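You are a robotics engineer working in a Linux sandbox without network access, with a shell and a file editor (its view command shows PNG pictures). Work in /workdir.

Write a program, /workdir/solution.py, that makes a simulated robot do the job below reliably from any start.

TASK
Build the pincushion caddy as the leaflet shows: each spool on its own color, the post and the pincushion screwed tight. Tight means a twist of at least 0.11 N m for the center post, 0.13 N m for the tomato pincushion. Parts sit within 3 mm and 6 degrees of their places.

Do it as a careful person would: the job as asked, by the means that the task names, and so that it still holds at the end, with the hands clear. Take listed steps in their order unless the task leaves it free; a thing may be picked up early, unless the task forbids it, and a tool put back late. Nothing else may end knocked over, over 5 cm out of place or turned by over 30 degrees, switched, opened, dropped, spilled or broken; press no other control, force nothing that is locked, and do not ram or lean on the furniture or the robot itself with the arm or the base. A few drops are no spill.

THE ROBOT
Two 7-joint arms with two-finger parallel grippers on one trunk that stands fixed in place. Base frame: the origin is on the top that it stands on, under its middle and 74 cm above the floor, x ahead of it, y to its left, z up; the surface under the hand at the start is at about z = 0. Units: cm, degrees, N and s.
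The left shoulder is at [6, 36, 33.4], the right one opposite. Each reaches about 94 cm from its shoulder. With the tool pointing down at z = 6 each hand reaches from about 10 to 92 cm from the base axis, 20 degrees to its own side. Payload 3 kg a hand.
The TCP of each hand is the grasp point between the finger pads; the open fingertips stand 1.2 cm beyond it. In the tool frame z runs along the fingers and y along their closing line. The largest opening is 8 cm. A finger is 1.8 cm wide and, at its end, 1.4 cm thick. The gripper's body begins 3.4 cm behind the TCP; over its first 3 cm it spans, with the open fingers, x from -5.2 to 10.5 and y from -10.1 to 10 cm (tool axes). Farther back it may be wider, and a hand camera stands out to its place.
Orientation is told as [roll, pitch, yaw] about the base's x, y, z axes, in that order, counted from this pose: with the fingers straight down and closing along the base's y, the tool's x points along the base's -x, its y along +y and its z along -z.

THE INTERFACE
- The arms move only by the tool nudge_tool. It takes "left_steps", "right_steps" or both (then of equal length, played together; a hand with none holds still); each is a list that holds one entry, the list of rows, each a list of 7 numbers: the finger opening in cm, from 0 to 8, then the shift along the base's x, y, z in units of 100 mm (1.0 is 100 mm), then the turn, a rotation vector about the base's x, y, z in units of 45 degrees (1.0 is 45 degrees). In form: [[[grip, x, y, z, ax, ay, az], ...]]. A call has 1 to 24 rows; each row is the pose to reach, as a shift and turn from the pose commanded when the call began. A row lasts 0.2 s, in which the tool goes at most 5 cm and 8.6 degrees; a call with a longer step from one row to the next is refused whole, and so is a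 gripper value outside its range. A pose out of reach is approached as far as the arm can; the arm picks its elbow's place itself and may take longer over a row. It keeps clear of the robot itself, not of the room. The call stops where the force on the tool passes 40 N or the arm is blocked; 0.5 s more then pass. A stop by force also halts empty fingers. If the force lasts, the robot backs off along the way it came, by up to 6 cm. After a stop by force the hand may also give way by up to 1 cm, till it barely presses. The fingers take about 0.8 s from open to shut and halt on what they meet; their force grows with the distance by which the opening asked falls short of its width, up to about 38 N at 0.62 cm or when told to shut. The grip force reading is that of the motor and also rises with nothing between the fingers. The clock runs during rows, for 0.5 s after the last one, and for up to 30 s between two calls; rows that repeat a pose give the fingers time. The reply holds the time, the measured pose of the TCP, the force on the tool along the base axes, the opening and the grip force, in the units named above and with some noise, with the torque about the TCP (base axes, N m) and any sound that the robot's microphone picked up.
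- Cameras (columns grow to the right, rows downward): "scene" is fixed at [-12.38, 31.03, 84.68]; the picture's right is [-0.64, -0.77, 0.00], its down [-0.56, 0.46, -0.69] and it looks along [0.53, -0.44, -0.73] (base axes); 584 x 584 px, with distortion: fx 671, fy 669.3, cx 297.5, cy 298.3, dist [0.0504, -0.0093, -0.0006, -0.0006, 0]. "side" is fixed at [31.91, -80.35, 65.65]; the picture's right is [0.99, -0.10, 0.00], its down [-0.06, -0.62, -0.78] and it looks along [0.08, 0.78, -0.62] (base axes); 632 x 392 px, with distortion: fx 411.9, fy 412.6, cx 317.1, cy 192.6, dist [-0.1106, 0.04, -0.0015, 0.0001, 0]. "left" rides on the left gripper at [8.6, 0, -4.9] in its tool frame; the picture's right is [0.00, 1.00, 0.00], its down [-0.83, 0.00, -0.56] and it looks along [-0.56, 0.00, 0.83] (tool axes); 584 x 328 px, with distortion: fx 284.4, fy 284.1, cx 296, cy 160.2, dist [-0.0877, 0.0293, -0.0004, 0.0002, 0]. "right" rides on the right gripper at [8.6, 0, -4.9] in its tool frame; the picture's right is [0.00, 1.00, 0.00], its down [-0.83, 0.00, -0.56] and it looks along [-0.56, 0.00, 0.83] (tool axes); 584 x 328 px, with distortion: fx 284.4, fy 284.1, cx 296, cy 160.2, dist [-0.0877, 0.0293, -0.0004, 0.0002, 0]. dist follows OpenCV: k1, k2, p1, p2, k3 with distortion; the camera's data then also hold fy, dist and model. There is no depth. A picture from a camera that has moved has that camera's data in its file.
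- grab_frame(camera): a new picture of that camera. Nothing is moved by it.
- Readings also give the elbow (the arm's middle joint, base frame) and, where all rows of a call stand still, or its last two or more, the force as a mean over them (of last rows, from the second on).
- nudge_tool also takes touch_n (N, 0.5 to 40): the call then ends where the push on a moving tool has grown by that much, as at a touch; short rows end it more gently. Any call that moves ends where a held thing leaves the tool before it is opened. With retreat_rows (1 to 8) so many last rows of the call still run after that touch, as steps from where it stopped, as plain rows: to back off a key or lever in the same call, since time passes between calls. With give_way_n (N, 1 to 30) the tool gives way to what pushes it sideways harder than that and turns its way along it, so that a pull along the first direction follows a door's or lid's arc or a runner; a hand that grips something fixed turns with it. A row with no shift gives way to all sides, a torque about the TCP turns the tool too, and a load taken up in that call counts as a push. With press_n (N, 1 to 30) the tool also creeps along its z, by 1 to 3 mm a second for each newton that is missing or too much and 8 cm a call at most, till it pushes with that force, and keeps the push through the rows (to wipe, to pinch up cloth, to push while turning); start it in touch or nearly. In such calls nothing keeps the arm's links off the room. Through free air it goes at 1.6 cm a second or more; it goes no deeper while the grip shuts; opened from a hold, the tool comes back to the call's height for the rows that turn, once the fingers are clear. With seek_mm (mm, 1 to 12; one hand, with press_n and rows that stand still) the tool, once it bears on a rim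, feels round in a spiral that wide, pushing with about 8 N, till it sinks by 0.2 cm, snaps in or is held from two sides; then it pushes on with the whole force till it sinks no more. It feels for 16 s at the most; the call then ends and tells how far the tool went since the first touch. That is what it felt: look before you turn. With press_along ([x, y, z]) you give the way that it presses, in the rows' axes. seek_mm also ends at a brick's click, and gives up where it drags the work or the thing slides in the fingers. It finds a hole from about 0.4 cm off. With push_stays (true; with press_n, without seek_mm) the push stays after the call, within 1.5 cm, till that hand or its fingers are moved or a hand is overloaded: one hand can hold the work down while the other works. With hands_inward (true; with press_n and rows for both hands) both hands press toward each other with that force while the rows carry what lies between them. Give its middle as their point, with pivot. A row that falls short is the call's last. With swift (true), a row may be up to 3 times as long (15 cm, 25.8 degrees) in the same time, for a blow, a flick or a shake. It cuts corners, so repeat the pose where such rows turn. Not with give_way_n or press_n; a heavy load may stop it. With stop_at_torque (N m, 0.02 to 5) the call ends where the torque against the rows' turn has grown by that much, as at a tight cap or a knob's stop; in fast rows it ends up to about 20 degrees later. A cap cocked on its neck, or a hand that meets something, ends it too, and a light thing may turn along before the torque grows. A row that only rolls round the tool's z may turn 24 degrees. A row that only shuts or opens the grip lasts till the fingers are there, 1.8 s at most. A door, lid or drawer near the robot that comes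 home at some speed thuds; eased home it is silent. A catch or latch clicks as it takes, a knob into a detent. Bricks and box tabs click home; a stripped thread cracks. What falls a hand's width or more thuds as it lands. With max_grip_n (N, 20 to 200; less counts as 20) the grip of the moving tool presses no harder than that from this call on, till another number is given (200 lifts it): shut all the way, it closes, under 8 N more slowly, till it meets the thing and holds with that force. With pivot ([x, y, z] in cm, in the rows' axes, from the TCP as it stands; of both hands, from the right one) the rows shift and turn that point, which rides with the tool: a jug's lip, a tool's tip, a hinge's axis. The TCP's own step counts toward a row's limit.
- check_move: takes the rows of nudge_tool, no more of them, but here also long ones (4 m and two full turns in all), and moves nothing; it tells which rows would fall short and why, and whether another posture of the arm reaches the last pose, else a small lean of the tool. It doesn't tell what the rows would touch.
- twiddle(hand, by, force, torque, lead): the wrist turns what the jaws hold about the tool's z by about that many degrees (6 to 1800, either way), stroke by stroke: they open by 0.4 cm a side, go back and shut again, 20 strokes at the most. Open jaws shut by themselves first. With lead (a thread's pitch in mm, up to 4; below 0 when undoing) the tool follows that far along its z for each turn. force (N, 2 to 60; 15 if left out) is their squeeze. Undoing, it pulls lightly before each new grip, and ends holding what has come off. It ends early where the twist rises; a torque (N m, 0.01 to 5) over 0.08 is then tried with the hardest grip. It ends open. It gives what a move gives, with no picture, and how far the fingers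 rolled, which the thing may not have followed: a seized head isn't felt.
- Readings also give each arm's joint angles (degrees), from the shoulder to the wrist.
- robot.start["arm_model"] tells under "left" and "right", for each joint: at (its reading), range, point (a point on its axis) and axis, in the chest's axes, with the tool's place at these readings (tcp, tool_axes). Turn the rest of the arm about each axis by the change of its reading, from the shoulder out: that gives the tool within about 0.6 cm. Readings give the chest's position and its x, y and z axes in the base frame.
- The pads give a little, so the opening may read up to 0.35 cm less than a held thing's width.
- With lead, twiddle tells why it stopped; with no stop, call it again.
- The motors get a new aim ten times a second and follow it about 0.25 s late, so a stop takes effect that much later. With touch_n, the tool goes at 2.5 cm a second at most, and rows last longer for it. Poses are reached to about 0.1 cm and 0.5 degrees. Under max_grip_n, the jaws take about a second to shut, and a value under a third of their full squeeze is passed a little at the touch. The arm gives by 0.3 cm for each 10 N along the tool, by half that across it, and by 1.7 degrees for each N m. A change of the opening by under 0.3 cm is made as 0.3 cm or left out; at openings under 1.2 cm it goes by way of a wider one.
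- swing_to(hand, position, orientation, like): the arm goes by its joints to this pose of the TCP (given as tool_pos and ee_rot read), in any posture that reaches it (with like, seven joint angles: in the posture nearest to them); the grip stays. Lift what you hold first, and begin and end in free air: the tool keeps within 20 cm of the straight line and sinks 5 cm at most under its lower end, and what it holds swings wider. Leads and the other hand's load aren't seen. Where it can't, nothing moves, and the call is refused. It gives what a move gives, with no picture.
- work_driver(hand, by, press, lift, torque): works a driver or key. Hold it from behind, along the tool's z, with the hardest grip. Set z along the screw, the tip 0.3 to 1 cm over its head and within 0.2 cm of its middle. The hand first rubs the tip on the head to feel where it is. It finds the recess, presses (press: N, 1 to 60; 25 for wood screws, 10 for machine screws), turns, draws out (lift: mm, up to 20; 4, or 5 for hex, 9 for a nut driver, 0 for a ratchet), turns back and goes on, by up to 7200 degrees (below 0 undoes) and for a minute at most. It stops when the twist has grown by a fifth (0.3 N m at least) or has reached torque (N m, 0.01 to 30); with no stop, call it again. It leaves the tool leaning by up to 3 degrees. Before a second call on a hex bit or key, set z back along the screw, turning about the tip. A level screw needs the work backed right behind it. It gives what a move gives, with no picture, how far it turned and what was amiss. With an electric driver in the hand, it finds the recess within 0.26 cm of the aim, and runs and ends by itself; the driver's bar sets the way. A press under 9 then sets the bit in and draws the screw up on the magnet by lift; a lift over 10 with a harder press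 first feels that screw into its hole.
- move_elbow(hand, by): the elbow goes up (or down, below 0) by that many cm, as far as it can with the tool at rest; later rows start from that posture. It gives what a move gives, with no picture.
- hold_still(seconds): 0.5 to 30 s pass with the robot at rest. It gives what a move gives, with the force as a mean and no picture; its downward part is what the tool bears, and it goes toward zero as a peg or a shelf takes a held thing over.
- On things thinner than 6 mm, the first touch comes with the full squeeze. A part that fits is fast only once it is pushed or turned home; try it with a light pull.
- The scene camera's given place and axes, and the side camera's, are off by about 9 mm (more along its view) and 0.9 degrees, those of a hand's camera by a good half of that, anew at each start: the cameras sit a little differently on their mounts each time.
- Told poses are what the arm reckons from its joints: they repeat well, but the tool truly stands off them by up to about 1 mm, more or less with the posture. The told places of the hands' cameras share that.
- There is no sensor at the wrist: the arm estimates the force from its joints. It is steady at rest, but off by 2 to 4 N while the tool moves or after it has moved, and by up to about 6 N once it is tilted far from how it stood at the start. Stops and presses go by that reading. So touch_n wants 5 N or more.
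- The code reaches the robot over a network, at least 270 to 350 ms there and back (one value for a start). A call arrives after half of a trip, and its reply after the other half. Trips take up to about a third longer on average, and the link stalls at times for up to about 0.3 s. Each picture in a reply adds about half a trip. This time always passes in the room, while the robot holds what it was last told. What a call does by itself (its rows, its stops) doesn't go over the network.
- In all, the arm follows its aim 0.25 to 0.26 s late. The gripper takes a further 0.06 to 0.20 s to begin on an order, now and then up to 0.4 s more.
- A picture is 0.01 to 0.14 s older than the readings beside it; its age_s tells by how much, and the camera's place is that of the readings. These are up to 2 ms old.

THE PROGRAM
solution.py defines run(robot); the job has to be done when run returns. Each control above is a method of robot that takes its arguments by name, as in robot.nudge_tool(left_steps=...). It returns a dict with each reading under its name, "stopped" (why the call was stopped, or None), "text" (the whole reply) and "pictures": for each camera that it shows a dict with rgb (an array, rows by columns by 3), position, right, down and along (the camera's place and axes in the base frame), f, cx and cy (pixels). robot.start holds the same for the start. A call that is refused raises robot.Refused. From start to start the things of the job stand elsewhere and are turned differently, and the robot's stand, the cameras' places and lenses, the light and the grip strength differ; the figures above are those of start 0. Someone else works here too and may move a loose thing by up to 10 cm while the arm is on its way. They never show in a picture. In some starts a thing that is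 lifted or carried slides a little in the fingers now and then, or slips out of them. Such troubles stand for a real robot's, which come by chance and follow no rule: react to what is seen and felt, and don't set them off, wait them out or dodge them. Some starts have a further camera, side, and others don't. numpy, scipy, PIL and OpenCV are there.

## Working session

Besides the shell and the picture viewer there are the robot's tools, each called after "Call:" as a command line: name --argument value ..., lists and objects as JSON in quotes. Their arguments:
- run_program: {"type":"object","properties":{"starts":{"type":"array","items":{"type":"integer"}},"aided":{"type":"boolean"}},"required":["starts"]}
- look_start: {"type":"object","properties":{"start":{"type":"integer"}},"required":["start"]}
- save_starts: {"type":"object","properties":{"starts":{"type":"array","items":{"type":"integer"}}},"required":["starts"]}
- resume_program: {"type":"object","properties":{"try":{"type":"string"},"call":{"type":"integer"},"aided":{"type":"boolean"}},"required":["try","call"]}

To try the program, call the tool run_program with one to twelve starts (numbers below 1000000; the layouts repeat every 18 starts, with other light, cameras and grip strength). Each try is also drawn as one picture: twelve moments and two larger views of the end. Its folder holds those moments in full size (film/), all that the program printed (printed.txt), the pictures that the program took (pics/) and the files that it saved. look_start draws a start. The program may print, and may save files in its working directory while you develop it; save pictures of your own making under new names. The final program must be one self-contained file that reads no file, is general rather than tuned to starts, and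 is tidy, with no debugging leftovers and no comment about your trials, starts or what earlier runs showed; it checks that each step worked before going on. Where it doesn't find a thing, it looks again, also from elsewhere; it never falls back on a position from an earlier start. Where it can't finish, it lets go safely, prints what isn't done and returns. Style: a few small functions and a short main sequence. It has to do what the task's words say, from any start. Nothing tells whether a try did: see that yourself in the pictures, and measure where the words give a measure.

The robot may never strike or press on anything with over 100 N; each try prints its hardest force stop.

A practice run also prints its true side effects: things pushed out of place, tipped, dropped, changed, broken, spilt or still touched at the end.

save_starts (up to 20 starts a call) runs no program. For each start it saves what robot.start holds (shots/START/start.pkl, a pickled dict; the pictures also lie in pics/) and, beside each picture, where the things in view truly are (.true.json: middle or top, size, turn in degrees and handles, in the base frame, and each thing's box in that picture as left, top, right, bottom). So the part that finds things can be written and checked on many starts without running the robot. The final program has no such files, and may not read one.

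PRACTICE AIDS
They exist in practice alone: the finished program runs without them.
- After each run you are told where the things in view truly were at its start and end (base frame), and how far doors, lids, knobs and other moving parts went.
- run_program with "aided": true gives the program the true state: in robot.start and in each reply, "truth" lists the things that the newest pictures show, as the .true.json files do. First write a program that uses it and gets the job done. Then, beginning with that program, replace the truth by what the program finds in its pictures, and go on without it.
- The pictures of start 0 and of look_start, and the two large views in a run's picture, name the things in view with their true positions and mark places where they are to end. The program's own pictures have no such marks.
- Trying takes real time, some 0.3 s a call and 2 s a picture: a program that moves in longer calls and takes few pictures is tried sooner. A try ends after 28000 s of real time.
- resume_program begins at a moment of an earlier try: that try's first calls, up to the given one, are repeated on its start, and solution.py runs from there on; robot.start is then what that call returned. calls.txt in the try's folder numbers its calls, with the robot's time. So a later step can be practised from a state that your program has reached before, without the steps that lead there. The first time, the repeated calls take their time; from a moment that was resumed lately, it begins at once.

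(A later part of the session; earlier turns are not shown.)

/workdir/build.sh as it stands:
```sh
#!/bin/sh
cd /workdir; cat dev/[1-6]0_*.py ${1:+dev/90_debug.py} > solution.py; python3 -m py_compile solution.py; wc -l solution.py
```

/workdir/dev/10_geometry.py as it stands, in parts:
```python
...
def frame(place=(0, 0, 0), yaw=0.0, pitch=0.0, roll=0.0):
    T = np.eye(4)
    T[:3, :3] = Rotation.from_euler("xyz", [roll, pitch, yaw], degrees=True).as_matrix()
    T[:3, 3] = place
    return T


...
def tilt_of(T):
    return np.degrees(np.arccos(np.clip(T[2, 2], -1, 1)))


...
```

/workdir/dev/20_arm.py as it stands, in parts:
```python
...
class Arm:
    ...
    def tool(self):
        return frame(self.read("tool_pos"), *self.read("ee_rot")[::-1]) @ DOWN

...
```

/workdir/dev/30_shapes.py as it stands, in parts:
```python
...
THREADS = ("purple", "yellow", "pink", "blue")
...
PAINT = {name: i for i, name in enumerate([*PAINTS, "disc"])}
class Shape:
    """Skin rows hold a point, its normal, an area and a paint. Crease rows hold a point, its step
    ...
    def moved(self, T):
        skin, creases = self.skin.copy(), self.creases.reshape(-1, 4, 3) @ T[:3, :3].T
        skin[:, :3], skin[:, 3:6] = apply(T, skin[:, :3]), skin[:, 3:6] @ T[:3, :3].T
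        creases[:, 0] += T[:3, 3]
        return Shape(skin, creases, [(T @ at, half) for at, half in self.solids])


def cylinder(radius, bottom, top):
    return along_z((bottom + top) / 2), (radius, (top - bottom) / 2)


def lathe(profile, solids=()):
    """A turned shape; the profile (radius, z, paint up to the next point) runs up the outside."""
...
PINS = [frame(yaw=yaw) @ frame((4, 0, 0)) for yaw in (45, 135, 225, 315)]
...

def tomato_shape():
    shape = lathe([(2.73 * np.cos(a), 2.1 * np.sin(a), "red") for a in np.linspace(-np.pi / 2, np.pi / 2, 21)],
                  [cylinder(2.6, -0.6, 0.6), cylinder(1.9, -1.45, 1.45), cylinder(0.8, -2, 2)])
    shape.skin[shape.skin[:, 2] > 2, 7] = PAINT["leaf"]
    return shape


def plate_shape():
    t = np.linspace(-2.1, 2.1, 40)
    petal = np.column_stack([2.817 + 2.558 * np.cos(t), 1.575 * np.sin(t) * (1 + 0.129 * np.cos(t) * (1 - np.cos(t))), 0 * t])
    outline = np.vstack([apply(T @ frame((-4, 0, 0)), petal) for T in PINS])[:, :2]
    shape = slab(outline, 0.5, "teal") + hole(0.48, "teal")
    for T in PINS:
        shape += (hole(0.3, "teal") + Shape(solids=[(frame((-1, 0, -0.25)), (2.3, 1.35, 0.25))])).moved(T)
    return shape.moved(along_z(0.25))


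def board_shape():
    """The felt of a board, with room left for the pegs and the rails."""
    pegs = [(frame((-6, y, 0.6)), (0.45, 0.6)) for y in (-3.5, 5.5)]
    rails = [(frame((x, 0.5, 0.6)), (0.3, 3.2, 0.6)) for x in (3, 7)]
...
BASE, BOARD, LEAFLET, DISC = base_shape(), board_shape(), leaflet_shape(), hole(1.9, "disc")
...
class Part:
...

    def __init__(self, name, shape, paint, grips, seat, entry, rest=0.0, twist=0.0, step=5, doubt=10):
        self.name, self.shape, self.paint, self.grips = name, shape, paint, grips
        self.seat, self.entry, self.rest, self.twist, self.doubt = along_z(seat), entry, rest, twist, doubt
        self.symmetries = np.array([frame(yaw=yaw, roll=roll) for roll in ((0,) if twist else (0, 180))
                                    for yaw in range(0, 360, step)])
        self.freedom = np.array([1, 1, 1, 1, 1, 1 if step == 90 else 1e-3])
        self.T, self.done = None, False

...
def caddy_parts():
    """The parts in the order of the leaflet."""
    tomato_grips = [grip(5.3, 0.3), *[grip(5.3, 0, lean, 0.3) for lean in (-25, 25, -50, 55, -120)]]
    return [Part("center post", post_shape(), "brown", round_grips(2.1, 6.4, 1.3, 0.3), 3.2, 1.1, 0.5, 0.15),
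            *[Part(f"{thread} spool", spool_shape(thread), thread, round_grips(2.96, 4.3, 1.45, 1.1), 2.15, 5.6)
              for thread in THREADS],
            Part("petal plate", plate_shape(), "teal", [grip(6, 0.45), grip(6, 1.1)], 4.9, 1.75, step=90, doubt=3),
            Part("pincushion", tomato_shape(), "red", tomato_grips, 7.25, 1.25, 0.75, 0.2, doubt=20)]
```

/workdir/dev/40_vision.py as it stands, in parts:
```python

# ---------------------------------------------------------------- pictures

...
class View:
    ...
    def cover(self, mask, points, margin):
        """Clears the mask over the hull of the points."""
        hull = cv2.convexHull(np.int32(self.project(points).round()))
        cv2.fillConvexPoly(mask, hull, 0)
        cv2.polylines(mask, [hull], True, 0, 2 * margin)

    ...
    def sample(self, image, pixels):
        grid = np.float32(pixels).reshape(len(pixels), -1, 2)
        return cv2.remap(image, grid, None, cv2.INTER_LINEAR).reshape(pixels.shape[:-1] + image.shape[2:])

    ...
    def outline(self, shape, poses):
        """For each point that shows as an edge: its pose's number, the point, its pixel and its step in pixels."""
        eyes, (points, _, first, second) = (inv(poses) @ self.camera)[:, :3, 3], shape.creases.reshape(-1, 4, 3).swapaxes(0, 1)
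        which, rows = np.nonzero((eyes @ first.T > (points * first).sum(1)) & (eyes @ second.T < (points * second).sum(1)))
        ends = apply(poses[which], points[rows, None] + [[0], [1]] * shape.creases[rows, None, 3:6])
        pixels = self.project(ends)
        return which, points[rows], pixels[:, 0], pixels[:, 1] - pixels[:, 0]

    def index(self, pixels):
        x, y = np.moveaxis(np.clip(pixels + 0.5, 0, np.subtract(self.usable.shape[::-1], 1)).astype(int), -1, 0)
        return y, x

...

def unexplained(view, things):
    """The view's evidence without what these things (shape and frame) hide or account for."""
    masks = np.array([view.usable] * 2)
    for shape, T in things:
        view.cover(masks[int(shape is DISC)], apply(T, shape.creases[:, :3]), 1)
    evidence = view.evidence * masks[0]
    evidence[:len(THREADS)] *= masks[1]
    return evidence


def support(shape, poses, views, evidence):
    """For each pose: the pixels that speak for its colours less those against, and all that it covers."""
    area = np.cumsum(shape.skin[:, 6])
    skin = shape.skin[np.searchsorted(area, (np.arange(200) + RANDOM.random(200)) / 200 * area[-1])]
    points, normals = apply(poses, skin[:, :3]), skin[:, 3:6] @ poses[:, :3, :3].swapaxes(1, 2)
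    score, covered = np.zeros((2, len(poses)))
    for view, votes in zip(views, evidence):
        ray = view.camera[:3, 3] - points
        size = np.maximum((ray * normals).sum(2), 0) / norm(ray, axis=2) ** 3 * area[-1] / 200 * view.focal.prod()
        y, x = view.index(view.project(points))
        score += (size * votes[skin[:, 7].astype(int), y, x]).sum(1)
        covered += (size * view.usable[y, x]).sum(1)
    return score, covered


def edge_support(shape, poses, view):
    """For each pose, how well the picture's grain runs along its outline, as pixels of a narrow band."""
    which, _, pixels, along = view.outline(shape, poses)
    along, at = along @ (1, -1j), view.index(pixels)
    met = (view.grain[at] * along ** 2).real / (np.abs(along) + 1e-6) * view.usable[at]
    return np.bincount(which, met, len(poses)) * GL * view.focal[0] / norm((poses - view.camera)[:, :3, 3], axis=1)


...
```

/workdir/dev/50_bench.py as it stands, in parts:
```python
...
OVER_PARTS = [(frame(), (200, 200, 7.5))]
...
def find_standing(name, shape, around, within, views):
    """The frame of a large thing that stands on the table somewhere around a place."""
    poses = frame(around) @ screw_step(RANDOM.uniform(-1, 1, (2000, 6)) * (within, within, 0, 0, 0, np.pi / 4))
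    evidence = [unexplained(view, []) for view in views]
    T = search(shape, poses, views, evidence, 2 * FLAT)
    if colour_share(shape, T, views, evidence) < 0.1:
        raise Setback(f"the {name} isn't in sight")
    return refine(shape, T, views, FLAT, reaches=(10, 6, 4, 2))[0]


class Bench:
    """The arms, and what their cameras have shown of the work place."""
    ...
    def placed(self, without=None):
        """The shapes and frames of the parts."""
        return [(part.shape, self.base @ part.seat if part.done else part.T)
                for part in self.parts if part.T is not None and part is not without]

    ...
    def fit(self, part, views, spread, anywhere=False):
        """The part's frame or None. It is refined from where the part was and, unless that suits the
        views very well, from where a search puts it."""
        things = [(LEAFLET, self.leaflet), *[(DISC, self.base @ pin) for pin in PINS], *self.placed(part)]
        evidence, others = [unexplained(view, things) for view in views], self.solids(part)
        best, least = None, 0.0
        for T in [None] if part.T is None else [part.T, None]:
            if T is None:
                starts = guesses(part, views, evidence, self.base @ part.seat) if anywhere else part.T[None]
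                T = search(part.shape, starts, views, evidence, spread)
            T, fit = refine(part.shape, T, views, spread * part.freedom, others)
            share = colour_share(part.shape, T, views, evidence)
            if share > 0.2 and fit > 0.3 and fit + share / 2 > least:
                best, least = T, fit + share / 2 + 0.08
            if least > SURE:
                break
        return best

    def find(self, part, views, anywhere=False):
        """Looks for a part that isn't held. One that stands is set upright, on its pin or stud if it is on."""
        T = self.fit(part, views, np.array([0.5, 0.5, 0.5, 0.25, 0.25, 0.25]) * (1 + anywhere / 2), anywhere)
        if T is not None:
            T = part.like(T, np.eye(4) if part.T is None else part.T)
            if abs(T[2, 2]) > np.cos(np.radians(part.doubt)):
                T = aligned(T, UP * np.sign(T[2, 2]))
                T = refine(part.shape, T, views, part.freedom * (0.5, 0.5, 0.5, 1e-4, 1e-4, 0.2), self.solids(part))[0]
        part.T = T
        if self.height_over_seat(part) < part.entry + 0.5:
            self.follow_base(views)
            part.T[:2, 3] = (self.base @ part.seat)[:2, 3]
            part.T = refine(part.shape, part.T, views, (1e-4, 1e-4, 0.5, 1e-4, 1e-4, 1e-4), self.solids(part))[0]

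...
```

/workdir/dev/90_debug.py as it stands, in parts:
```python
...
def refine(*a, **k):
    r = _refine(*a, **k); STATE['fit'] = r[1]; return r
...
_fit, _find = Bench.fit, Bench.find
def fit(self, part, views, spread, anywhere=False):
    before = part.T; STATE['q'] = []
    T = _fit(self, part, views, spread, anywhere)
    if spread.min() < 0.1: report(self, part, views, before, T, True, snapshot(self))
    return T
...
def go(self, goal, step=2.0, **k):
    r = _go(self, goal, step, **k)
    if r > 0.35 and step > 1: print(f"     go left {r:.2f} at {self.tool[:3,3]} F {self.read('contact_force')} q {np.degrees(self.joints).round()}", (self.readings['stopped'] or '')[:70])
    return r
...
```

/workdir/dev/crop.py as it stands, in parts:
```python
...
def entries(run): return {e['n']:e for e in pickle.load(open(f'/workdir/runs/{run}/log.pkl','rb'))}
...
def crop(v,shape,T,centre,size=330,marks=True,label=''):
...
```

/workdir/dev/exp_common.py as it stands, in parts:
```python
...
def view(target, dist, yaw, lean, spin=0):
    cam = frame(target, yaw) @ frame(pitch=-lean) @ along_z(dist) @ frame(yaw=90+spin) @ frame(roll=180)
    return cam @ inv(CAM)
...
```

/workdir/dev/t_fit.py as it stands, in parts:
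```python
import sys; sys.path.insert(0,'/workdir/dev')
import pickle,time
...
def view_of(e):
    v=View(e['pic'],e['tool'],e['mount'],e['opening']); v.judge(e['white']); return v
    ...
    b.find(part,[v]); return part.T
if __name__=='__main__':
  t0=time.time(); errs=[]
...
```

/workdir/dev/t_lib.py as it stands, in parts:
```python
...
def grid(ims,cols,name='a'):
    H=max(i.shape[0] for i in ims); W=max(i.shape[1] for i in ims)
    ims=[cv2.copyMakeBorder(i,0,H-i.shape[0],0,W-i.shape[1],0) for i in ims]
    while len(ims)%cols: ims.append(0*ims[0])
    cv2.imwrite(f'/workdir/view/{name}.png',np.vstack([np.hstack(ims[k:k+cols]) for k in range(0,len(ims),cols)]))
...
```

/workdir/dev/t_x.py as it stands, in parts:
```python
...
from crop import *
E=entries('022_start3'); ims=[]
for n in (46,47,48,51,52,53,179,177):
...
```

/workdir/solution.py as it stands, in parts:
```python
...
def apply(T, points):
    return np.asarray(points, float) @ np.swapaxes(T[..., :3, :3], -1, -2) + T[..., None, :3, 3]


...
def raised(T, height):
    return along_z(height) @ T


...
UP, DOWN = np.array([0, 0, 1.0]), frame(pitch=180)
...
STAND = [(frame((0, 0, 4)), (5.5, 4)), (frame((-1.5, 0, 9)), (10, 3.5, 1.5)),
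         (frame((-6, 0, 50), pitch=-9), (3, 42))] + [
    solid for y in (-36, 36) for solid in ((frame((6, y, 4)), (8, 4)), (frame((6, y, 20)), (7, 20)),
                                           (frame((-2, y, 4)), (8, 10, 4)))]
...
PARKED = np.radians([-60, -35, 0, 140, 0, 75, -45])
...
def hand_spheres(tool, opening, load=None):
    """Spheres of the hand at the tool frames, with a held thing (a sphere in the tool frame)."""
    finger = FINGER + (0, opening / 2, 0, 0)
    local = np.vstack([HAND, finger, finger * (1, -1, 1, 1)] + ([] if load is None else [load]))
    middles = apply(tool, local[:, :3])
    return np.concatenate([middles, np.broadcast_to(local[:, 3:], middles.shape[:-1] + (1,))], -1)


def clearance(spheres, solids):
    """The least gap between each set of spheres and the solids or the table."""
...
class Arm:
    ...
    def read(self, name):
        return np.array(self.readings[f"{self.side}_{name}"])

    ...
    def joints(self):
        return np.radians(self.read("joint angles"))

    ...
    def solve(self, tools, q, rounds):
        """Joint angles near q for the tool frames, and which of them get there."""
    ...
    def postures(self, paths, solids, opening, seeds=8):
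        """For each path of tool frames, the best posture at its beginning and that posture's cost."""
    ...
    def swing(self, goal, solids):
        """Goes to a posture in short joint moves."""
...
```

View /workdir/view/a.png

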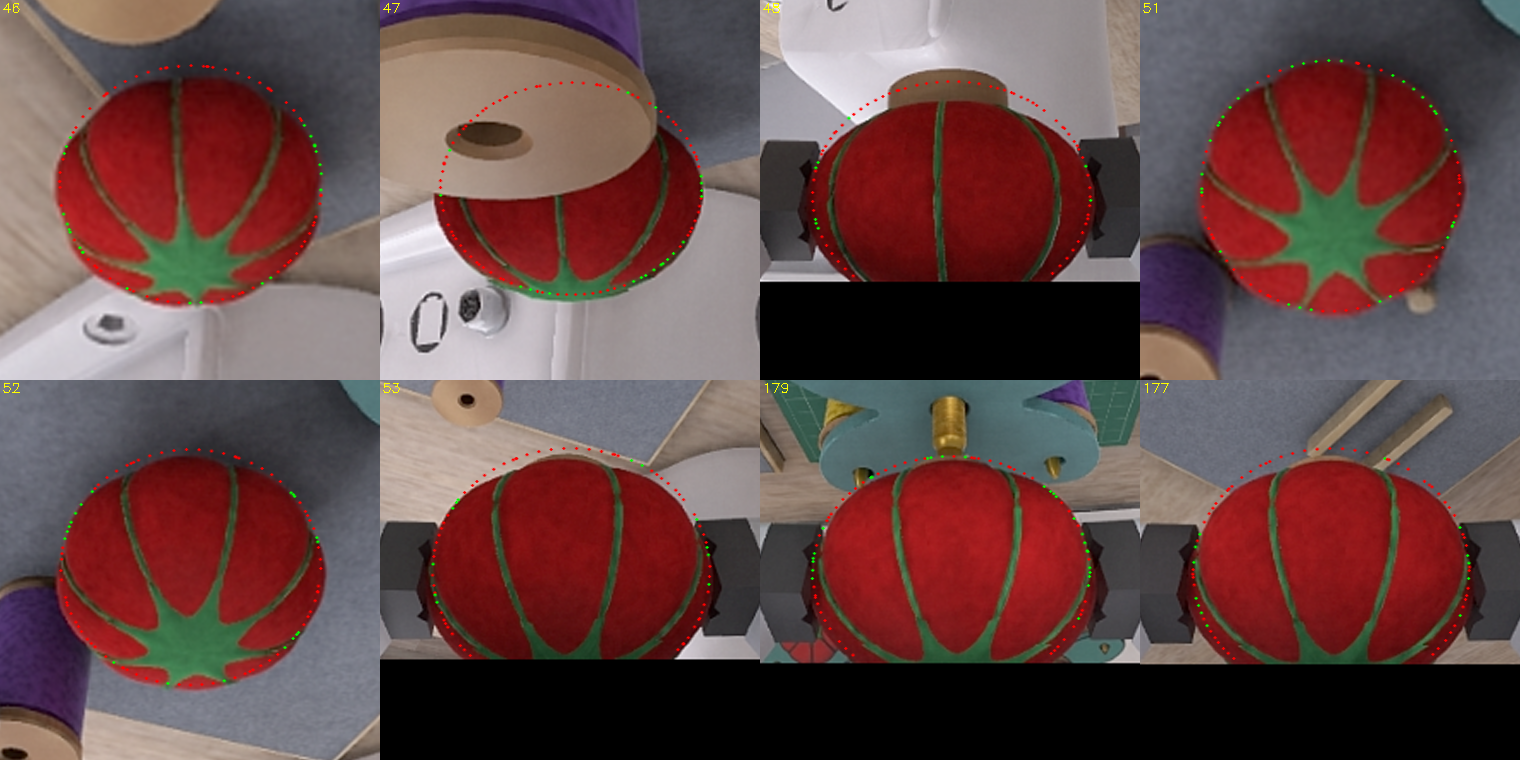

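```bash
cd /workdir; cat > dev/t_tom.py <<'EOF'
import sys; sys.path.insert(0,'/workdir/dev')
from t_fit import *
from scipy.optimize import minimize
def tomato(R=2.75,z0=0.25,h=1.85,ex=1.0,g=0.04,rc=1.3,a0=1.27,a1=0.85,w=0.07,sink=0.0):
    def at(a): return R*np.cos(a)**ex, z0+h*np.sign(a)*np.abs(np.sin(a))**ex
    lo=-np.arccos((rc/R)**(1/ex))
    shape=lathe([(0,-2.1,'wood'),(rc,-2.1,'wood'),*[(*at(a),'red') for a in np.linspace(lo,np.pi/2,19)]],[cylinder(2.5,-0.3,0.8),cylinder(1.8,-0.95,1.45),cylinder(1.2,-2.05,1.7)])
    a=np.r_[np.linspace(a0,a1,8,endpoint=False),np.linspace(a1,lo,22)]; r,z=at(a)
    half=np.interp(a,[a1,a0],[w,at(a0)[0]*np.sin(np.pi/8)])
    for side in (-1,1):
        P=np.column_stack([np.sqrt(r*r-half**2),side*half,z]); N=(P-(0,0,z0))/np.array([R,R,h])**2; P=P-sink*N/norm(N,axis=1,keepdims=True)
        cord=Shape(creases=np.hstack([P,np.gradient(P,axis=0),N,-N]))
        for yaw in range(0,360,45): shape+=cord.moved(frame(yaw=yaw))
    c=shape.creases; c[c[:,2]>-1.9,:2]*=(1-g*(1-np.abs(np.sin(4*np.arctan2(c[:,1],c[:,0])))))[c[:,2]>-1.9,None]
    shape.skin[(shape.skin[:,2]>0)&(norm(shape.skin[:,:2],axis=1)<at(a0)[0]*1.3),7]=PAINT['leaf']
    return shape
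def data():
    D=[]
    for run in ('022_start3','022_start9'):
        for n,e in entries(run).items():
            t=e['truth']
            if e['part']=='pincushion' and t and t['tilt']<1 and norm(t['centre']-e['tool'][:3,3])<14 and n not in (47,62):
                v=view_of(e); v.evidence=None
                if e['held']: v.usable=v.inside
                D.append((n,v,frame(t['centre'],t['yaw']),e['held']))
    return D
if __name__=='__main__':
    D=data(); print(len(D),sum(d[3] for d in D)); sh=tomato()
    ph=np.arange(0,45,2.5); print([round(sum(edge_support(sh,(T@frame(yaw=y))[None],v)[0]/1000 for n,v,T,_ in D)) for y in ph])
    y0=max(ph,key=lambda y:sum(edge_support(sh,(T@frame(yaw=y))[None],v)[0] for n,v,T,_ in D)); print(y0)
    D=[(n,v,T@frame(yaw=y0),h) for n,v,T,h in D]
    p=np.array([2.75,0.25,1.85,1,0.04,1.3,1.27,0.85,0.07,0.0]); sc=np.array([.05,.1,.1,.05,.02,.1,.05,.1,.02,.03])
    for it in range(3):
        sh=tomato(*p); poses=[refine(sh,T,[v],np.array([.01,.01,.01,.001,.001,.02]),reaches=(3,2))[0] for n,v,T,h in D]
        def f(x):
            sh=tomato(*(p+x*sc)); out=0
            for (n,v,_,h),T in zip(D,poses):
                which,_,px,al=v.outline(sh,T[None]); al=al@(1,-1j); gr=v.sample(np.float32(v.grain.real),px)+1j*v.sample(np.float32(v.grain.imag),px)
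                u=v.usable[v.index(px)]; out+=(((gr*al**2).real/(np.abs(al)+1e-6))*u).sum()/(np.abs(al)*u).sum()
            return -out/len(D)
        r=minimize(f,np.zeros(10),method='Nelder-Mead',options=dict(maxfev=450,initial_simplex=np.vstack([np.zeros(10),np.eye(10)]))); p=p+r.x*sc; print(np.round(p,3).tolist(),r.fun)
    sh=tomato(*p); ims=[]
    for n,v,T,h in D:
        R,fit=refine(sh,T,[v],np.array([.3,.3,.3,.2,.2,.2])); print(n,'h'*h,(R-T)[:3,3]@v.tool[:3,:3],round(tilt_of(R),1),round(fit,2),end=' | ')
        if n in (46,48,51,53,52,177): ims.append(crop(v,sh,R,T[:3,3],size=440,label=str(n)))
    grid(ims[:6],3)
EOF
python3 dev/t_tom.py
```

```text
70 28
[447, 418, 354, 279, 230, 200, 178, 164, 154, 150, 151, 156, 167, 183, 208, 248, 314, 396]
0.0/workdir/dev/t_tom.py:11: RuntimeWarning: invalid value encountered in sqrt
  P=np.column_stack([np.sqrt(r*r-half**2),side*half,z]); N=(P-(0,0,z0))/np.array([R,R,h])**2; P=P-sink*N/norm(N,axis=1,keepdims=True)
/workdir/dev/t_tom.py:6: RuntimeWarning: invalid value encountered in scalar power
  lo=-np.arccos((rc/R)**(1/ex))
Traceback (most recent call last):
  File "/workdir/dev/t_tom.py", line 41, in <module>
    r=minimize(f,np.zeros(10),method='Nelder-Mead',options=dict(maxfev=450,initial_simplex=np.vstack([np.zeros(10),np.eye(10)]))); p=p+r.x*sc; print(np.round(p,3).tolist(),r.fun)
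  File "/workdir/dev/t_tom.py", line 36, in f
    sh=tomato(*(p+x*sc)); out=0
  File "/workdir/dev/t_tom.py", line 7, in tomato
    shape=lathe([(0,-2.1,'wood'),(rc,-2.1,'wood'),*[(*at(a),'red') for a in np.linspace(lo,np.pi/2,19)]],[cylinder(2.5,-0.3,0.8),cylinder(1.8,-0.95,1.45),cylinder(1.2,-2.05,1.7)])
  File "<string>", line 56, in lathe
ValueError: cannot convert float NaN to integer
```

View /workdir/view/a.png

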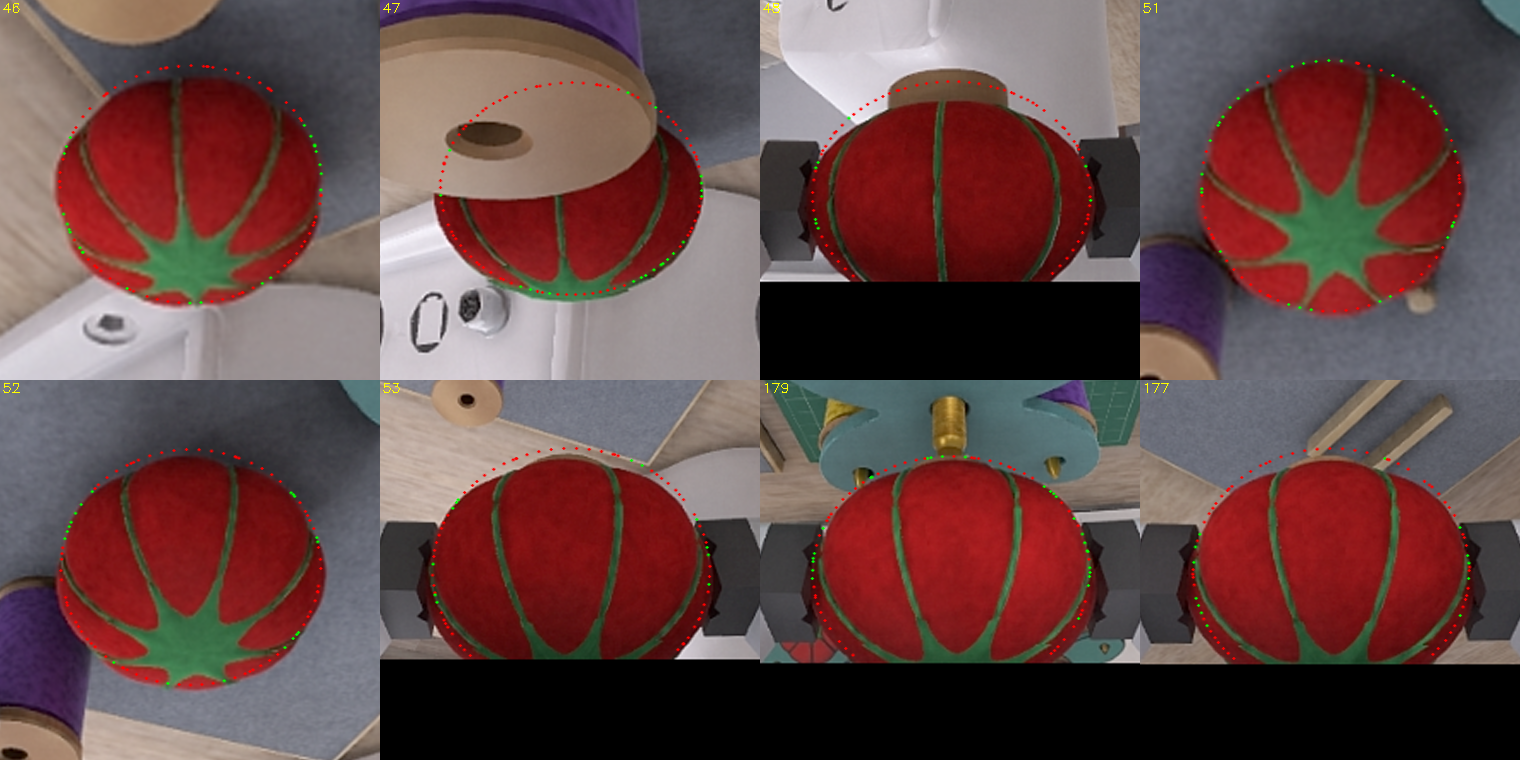

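```bash
cd /workdir; sed -i "s/method='Nelder-Mead',/method='Nelder-Mead',bounds=[(-2,2)]*10,/; s/D=data(); print/D=data()[::2]; print/; s/if n in (46,48,51,53,52,177)/if len(ims)<3 or h/" dev/t_tom.py; python3 dev/t_tom.py && echo ok
```

```text
35 13
[235, 223, 189, 150, 124, 108, 95, 88, 83, 80, 82, 84, 89, 99, 111, 132, 166, 209]
0.0
[2.804, 0.208, 1.934, 0.999, 0.059, 1.112, 1.282, 1.049, 0.071, 0.005] -1.1175367486426662
[2.814, 0.214, 1.951, 1.011, 0.055, 0.919, 1.264, 1.13, 0.081, 0.02] -1.1706549060272518
[2.801, 0.218, 1.968, 1.021, 0.044, 0.719, 1.26, 1.125, 0.082, 0.033] -1.1934120997916382
46  [-0.02 -0.03  0.06] 0.3 0.92 | 49 h [ 0.03  0.01 -0.03] 0.7 0.74 | 51  [-0.01  0.02  0.04] 0.3 0.96 | 53 h [ 0.   -0.06 -0.03] 0.7 0.76 | 55  [-0.06 -0.    0.05] 0.3 0.94 | 57  [-0.06 -0.02 -0.02] 0.3 0.9 | 60  [-0.06 -0.02  0.07] 0.2 0.92 | 119  [-0.05 -0.    0.08] 0.3 0.96 | 121 h [0.   0.01 0.05] 0.5 0.78 | 127  [-0.02  0.06  0.08] 0.3 0.97 | 129 h [ 0.07 -0.01 -0.07] 1.1 0.77 | 136  [-0.06 -0.   -0.01] 0.1 0.92 | 139  [-0.05  0.02  0.1 ] 0.1 0.98 | 141  [-0.09 -0.03  0.02] 0.4 0.88 | 144  [-0.02  0.02 -0.04] 0.5 0.78 | 146 h [ 0.04 -0.01 -0.08] 1.8 0.74 | 148  [-0.06 -0.04  0.08] 0.2 0.92 | 150 h [-0.   -0.02 -0.03] 1.6 0.7 | 152  [-0.   -0.05  0.05] 0.3 0.92 | 154  [-0.01 -0.05 -0.01] 0.3 0.87 | 156 h [ 0.02 -0.07  0.03] 0.6 0.78 | 162  [-0.02 -0.03 -0.  ] 0.3 0.9 | 164 h [ 0.01 -0.01  0.05] 0.2 0.76 | 168  [ 0.01 -0.07 -0.03] 0.5 0.9 | 170 h [-0.05 -0.02  0.01] 1.1 0.76 | 176  [-0.02  0.03  0.01] 0.2 0.88 | 178 h [-0.04  0.   -0.05] 0.6 0.73 | 182  [ 0.05 -0.03  0.01] 0.3 0.89 | 184 h [-0.06  0.03 -0.04] 0.6 0.72 | 67  [-0.02 -0.09  0.02] 1.1 0.54 | 70  [-0.05  0.01  0.09] 0.3 0.94 | 72  [-0.01  0.04  0.03] 0.4 0.85 | 74 h [ 0.06  0.04 -0.06] 1.8 0.73 | 80  [0.01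 0.08 0.02] 0.6 0.86 | 82 h [-0.02 -0.04  0.03] 1.2 0.73 | ok
```

View /workdir/view/a.png

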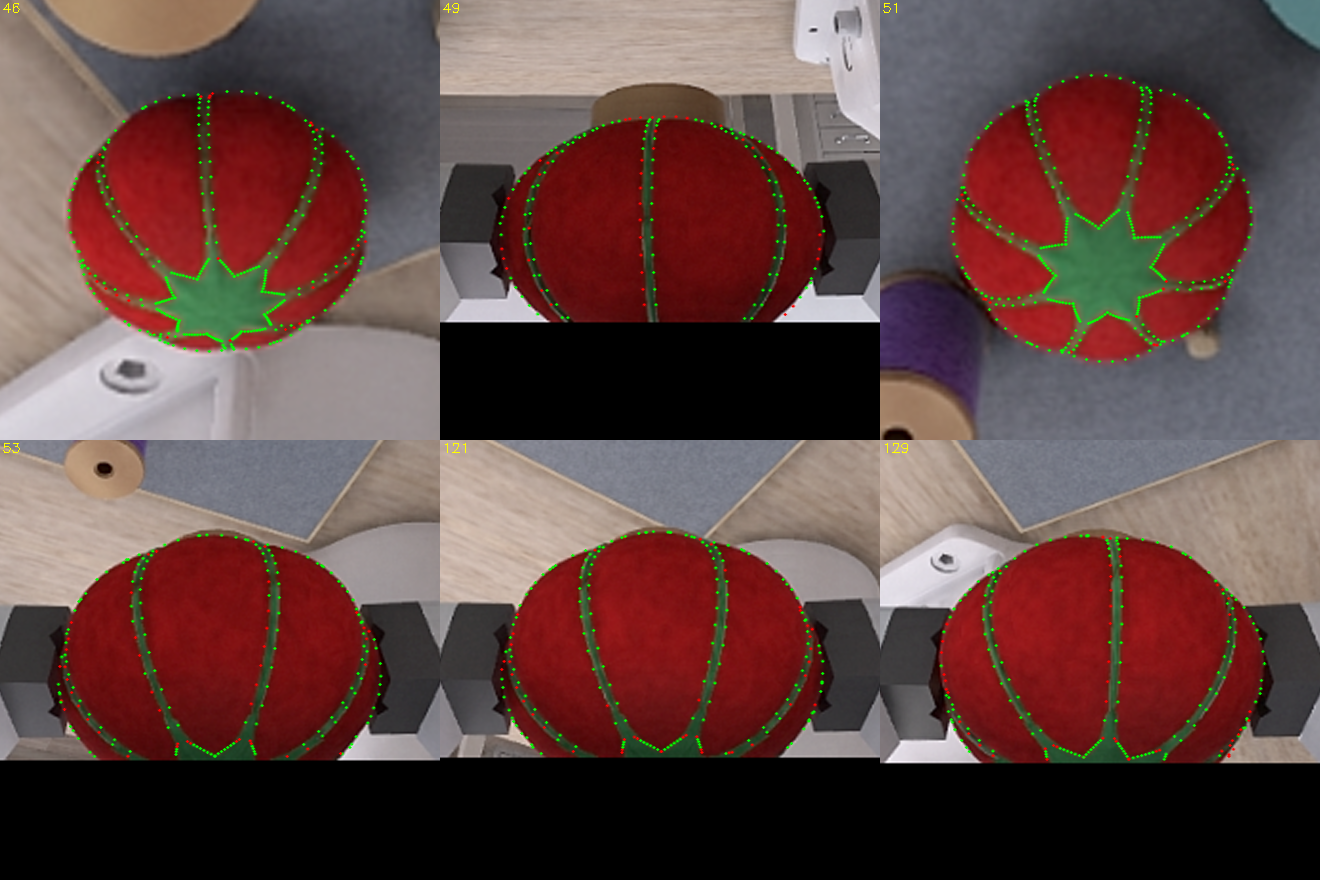

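```bash
cd /workdir; python3 - <<'EOF'
p='dev/30_shapes.py'; s=open(p).read()
old=s[s.index('def tomato_shape'):s.index('def plate_shape')]
new='''def tomato_shape():
    """A lobed ball on a wooden collar; eight cords run down its grooves from a star."""
    def at(latitude):
        return 2.8 * np.cos(latitude), 0.22 + 1.95 * np.sin(latitude)

    shape = lathe([(0, -2.1, "wood"), (1.25, -2.1, "wood"), *[(*at(a), "red") for a in np.linspace(-1.1, np.pi / 2, 19)]],
                  [cylinder(2.55, -0.3, 0.7), cylinder(1.8, -1, 1.5), cylinder(1.15, -2.05, 1.85)])
    shape.skin[shape.skin[:, 2] > 2.01, 7] = PAINT["leaf"]
    latitudes = np.r_[np.linspace(1.265, 1.14, 5), np.linspace(1.1, -1.1, 22)]
    (r, z), half = at(latitudes), np.interp(latitudes, (1.11, 1.265), (0.075, 0.32))
    for side, yaw in itertools.product((-1, 1), range(0, 360, 45)):
        points = np.column_stack([np.sqrt(r ** 2 - half ** 2), side * half, z])
        normals = (points - (0, 0, 0.22)) / np.square((2.8, 2.8, 1.95))
        shape += Shape(creases=np.hstack([points, np.gradient(points, axis=0), normals, -normals])).moved(frame(yaw=yaw))
    lobes = np.abs(np.sin(4 * np.arctan2(shape.creases[:, 1], shape.creases[:, 0])))
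    shape.creases[:, :2] *= np.where(shape.creases[:, 2] > -1.6, 0.945 + 0.055 * lobes, 1)[:, None]
    return shape


'''
s=s.replace(old,new)
s=s.replace("1 if step == 90 else 1e-3","1 if step > 5 else 1e-3").replace("step=5, doubt=10","step=5, doubt=25").replace("0.75, 0.2, doubt=20)","0.75, 0.2, step=45, doubt=8)").replace("step=90, doubt=3","step=90, doubt=4")
open(p,'w').write(s)

p='dev/40_vision.py'; s=open(p).read()
old=s[s.index('def unexplained('):s.index('def support(')]
new='''def unexplained(view, paint, alike, hiding):
    """The view's evidence, without the paint where things (shape and frame) are alike,
    and without all else where things may hide what is sought."""
    masks = view.usable.copy(), view.usable.copy()
    for mask, things in zip(masks, (alike, hiding)):
        for shape, T in things:
            view.cover(mask, apply(T, shape.creases[:, :3]), 1)
    evidence, own = view.evidence * masks[1], view.evidence[PAINT[paint]]
    evidence[PAINT[paint]] = own * np.where(own > 0, *masks)
    return evidence


'''
s=s.replace(old,new); open(p,'w').write(s)

p='dev/50_bench.py'; s=open(p).read()
s=s.replace("evidence = [unexplained(view, []) for view in views]","evidence = [view.evidence * view.usable for view in views]")
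old=s[s.index('    def fit(self'):s.index('        best, least = None, 0.0')]
new='''    def fit(self, part, views, spread, hiding=(), anywhere=False):
        """The part's frame or None. It is refined from where the part was and, unless that suits the
        views very well, from where a search puts it."""
        leaflet = [(LEAFLET, self.leaflet)] if anywhere else []
        discs = [(DISC, self.base @ pin) for pin in PINS if anywhere and part.paint in THREADS]
        evidence = [unexplained(view, part.paint, leaflet + discs, [*leaflet, *hiding]) for view in views]
'''
s=s.replace(old,new).replace("spread * part.freedom, others)","spread * part.freedom, self.solids(part))")
s=s.replace("        T = self.fit(part, views, np.array([0.5, 0.5, 0.5, 0.25, 0.25, 0.25]) * (1 + anywhere / 2), anywhere)","        spread = np.array([0.5, 0.5, 0.5, 0.25, 0.25, 0.25]) * (1.5 if anywhere else 1)\n        T = self.fit(part, views, spread, self.placed(part), anywhere)")
open(p,'w').write(s)
p='dev/90_debug.py'; s=open(p).read()
s=s.replace("def fit(self, part, views, spread, anywhere=False):","def fit(self, part, views, spread, *a):").replace("_fit(self, part, views, spread, anywhere)","_fit(self, part, views, spread, *a)")
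open(p,'w').write(s)
EOF
cat > dev/exp6.py <<'EOF'


def run(robot):
    np.set_printoptions(suppress=True, precision=1, linewidth=200)
    b = Bench(robot); L, R = b.arms
    for each in b.arms:
        each.grip = 4.3
        each.go(raised(each.tool, 42 - each.tool[2, 3]), 3); each.go(frame((42 - each.tool[0, 3], 0, 0)) @ each.tool, 3)
    solids = [(frame((60, 0, 0)), (14, 100, 28))] + OVER_PARTS
    L.swing(PARKED, solids); first = True
    for yaw, z in ((0, 12), (90, 12), (180, 12), (45, 12), (135, 12), (225, 12), (-45, 12), (-90, 12), (90, 18), (0, 18)):
        g = frame((32, 14, z), yaw) @ DOWN
        q, c = R.postures(np.array([[g, frame((-8, 8, 0)) @ g]]), [], 4.3, 16)
        if not np.isfinite(c[0]): print(yaw, 'none'); continue
        R.swing(q[0], solids); here = R.tool
        for goal in ((8, 18), (12, 28), (18, 36), (24, 44)):
            d = np.r_[np.subtract(goal, here[:2, 3]), 0]
            ks = np.linspace(0.25, 1, 24)
            r = robot.check_move(right_steps=[[[4.3, *(k * d / 10), 0, 0, 0] for k in ks]])
            if first: print({k: v for k, v in r.items() if k != 'pictures'}); first = False
            qq = R.joints[None]; gaps = []
            for k in ks:
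                qq, ok = R.solve((frame(k * d) @ here)[None], qq, 10)
                tool, links = R.links(qq); own = np.vstack([links[0, 4:], hand_spheres(tool[0], 4.3)])
                t2, l2 = L.links(L.joints[None]); other = l2[0]
                G = cdist(own[:, :3], other[:, :3]) - own[:, 3:] - other[:, 3]
                gaps.append((G.min(), *np.unravel_index(G.argmin(), G.shape), *tool[0, :2, 3], clearance(own[None], STAND)[0]))
            LOGS.append((yaw, z, goal, r['text'], np.array(gaps)))
    import pickle; pickle.dump(LOGS, open('log.pkl', 'wb'))
LOGS = []
EOF
cat dev/[1-6]0_*.py dev/exp6.py > solution.py
```

```text
(no output)
```

Call:
run_program --starts '[9]' --aided true

```text
start 9: the program ran to its end; ended at 95 s after 78 calls; force stops 0; side effects: none; picture: runs/023_start9/film.png
truly, at the start (base frame, cm): silk spool middle [32.5, 20.2, 3.2], turned 16.0 degrees; silk spool middle [24.1, 22.3, 3.2], turned -119.0 degrees; silk spool middle [25.9, 7.1, 3.2], turned -161.0 degrees; silk spool middle [39.3, 18.8, 3.2], turned 44.0 degrees; petal plate middle [37.4, -23.1, 2.5], turned -90.0 degrees; center post middle [21.7, -15.4, 4.2], turned -101.0 degrees; tomato pincushion middle [21.7, -23.6, 3.1], turned 145.0 degrees; caddy leaflet middle [59.4, -5.1, 13.3], turned -87.0 degrees; caddy parts board middle [32.4, -23.6, 1.1], turned -90.0 degrees; caddy base middle [32.0, -4.0, 3.8], turned -90.0 degrees; caddy cutting mat middle [32.0, -4.0, 0.2], turned -90.0 degrees; caddy spool board middle [32.1, 16.2, 0.5], turned -92.0 degrees
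truly, at the end (base frame, cm): silk spool middle [32.5, 20.2, 3.2], turned 16.0 degrees; silk spool middle [24.1, 22.3, 3.2], turned -119.0 degrees; silk spool middle [25.9, 7.1, 3.2], turned -161.0 degrees; silk spool middle [39.3, 18.8, 3.2], turned 44.0 degrees; petal plate middle [37.4, -23.1, 2.5], turned -90.0 degrees; center post middle [21.7, -15.4, 4.2], turned -101.0 degrees; tomato pincushion middle [21.7, -23.6, 3.1], turned 145.0 degrees; caddy spool board middle [32.1, 16.2, 0.5], turned -92.0 degrees; caddy base middle [32.0, -4.0, 3.8], turned -90.0 degrees; caddy cutting mat middle [32.0, -4.0, 0.2], turned -90.0 degrees; caddy leaflet middle [59.4, -5.1, 13.3], turned -87.0 degrees; caddy parts board middle [32.4, -23.6, 1.1], turned -90.0 degrees
{'stopped': None, 'text': 'every row is in reach', 'every row is in reach': '', 'truth': [{'name': 'silk spool', 'centre': [32.5, 20.2, 3.2], 'size': [3.0, 2.9, 4.3], 'yaw': 16.0, 'tilt': 0, 'foot_top_z': [1.0, 5.3]}, {'name': 'silk spool', 'centre': [24.1, 22.3, 3.2], 'size': [3.0, 2.9, 4.3], 'yaw': -119.0, 'tilt': 0, 'foot_top_z': [1.0, 5.3]}, {'name': 'silk spool', 'centre': [25.9, 7.1, 3.2], 'size': [3.0, 2.9, 4.3], 'yaw': -161.0, 'tilt': 0, 'foot_top_z': [1.0, 5.3]}, {'name': 'silk spool', 'centre': [39.3, 18.8, 3.2], 'size': [3.0, 2.9, 4.3], 'yaw': 44.0, 'tilt': 0, 'foot_top_z': [1.0, 5.3]}, {'name': 'petal plate', 'centre': [37.4, -23.1, 2.5], 'size': [8.3, 8.3, 0.5], 'yaw': -90.0, 'tilt': 0, 'foot_top_z': [2.2, 2.7]}, {'name': 'center post', 'centre': [21.7, -15.4, 4.2], 'size': [2.2, 2.2, 6.4], 'yaw': -101.0, 'tilt': 0, 'foot_top_z': [1.0, 7.4]}, {'name': 'tomato pincushion', 'centre': [21.7, -23.6, 3.1], 'size': [5.5, 5.5, 4.2], 'yaw': 145.0, 'tilt': 0, 'foot_top_z': [1.0, 5.3]}, {'name': 'caddy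 spool board', 'centre': [32.1, 16.2, 0.5], 'size': [19.0, 25.0, 1.0], 'yaw': -92.0, 'tilt': 0, 'foot_top_z': [0.0, 1.0]}, {'name': 'caddy base', 'centre': [32.0, -4.0, 3.8], 'size': [12.4, 12.4, 7.0], 'yaw': -90.0, 'tilt': 0, 'foot_top_z': [0.3, 7.3]}, {'name': 'caddy cutting mat', 'centre': [32.0, -4.0, 0.2], 'size': [17.0, 25.0, 0.3], 'yaw': -90.0, 'tilt': 0, 'foot_top_z': [0.0, 0.3]}, {'name': 'caddy leaflet', 'centre': [59.4, -5.1, 13.3], 'size': [42.0, 19.3, 26.5], 'yaw': -87.0, 'tilt': 0, 'foot_top_z': [0.0, 26.5]}, {'name': 'caddy parts board', 'centre': [32.4, -23.6, 1.1], 'size': [19.0, 25.0, 2.2], 'yaw': -90.0, 'tilt': 0, 'foot_top_z': [0.0, 2.2]}]}
```

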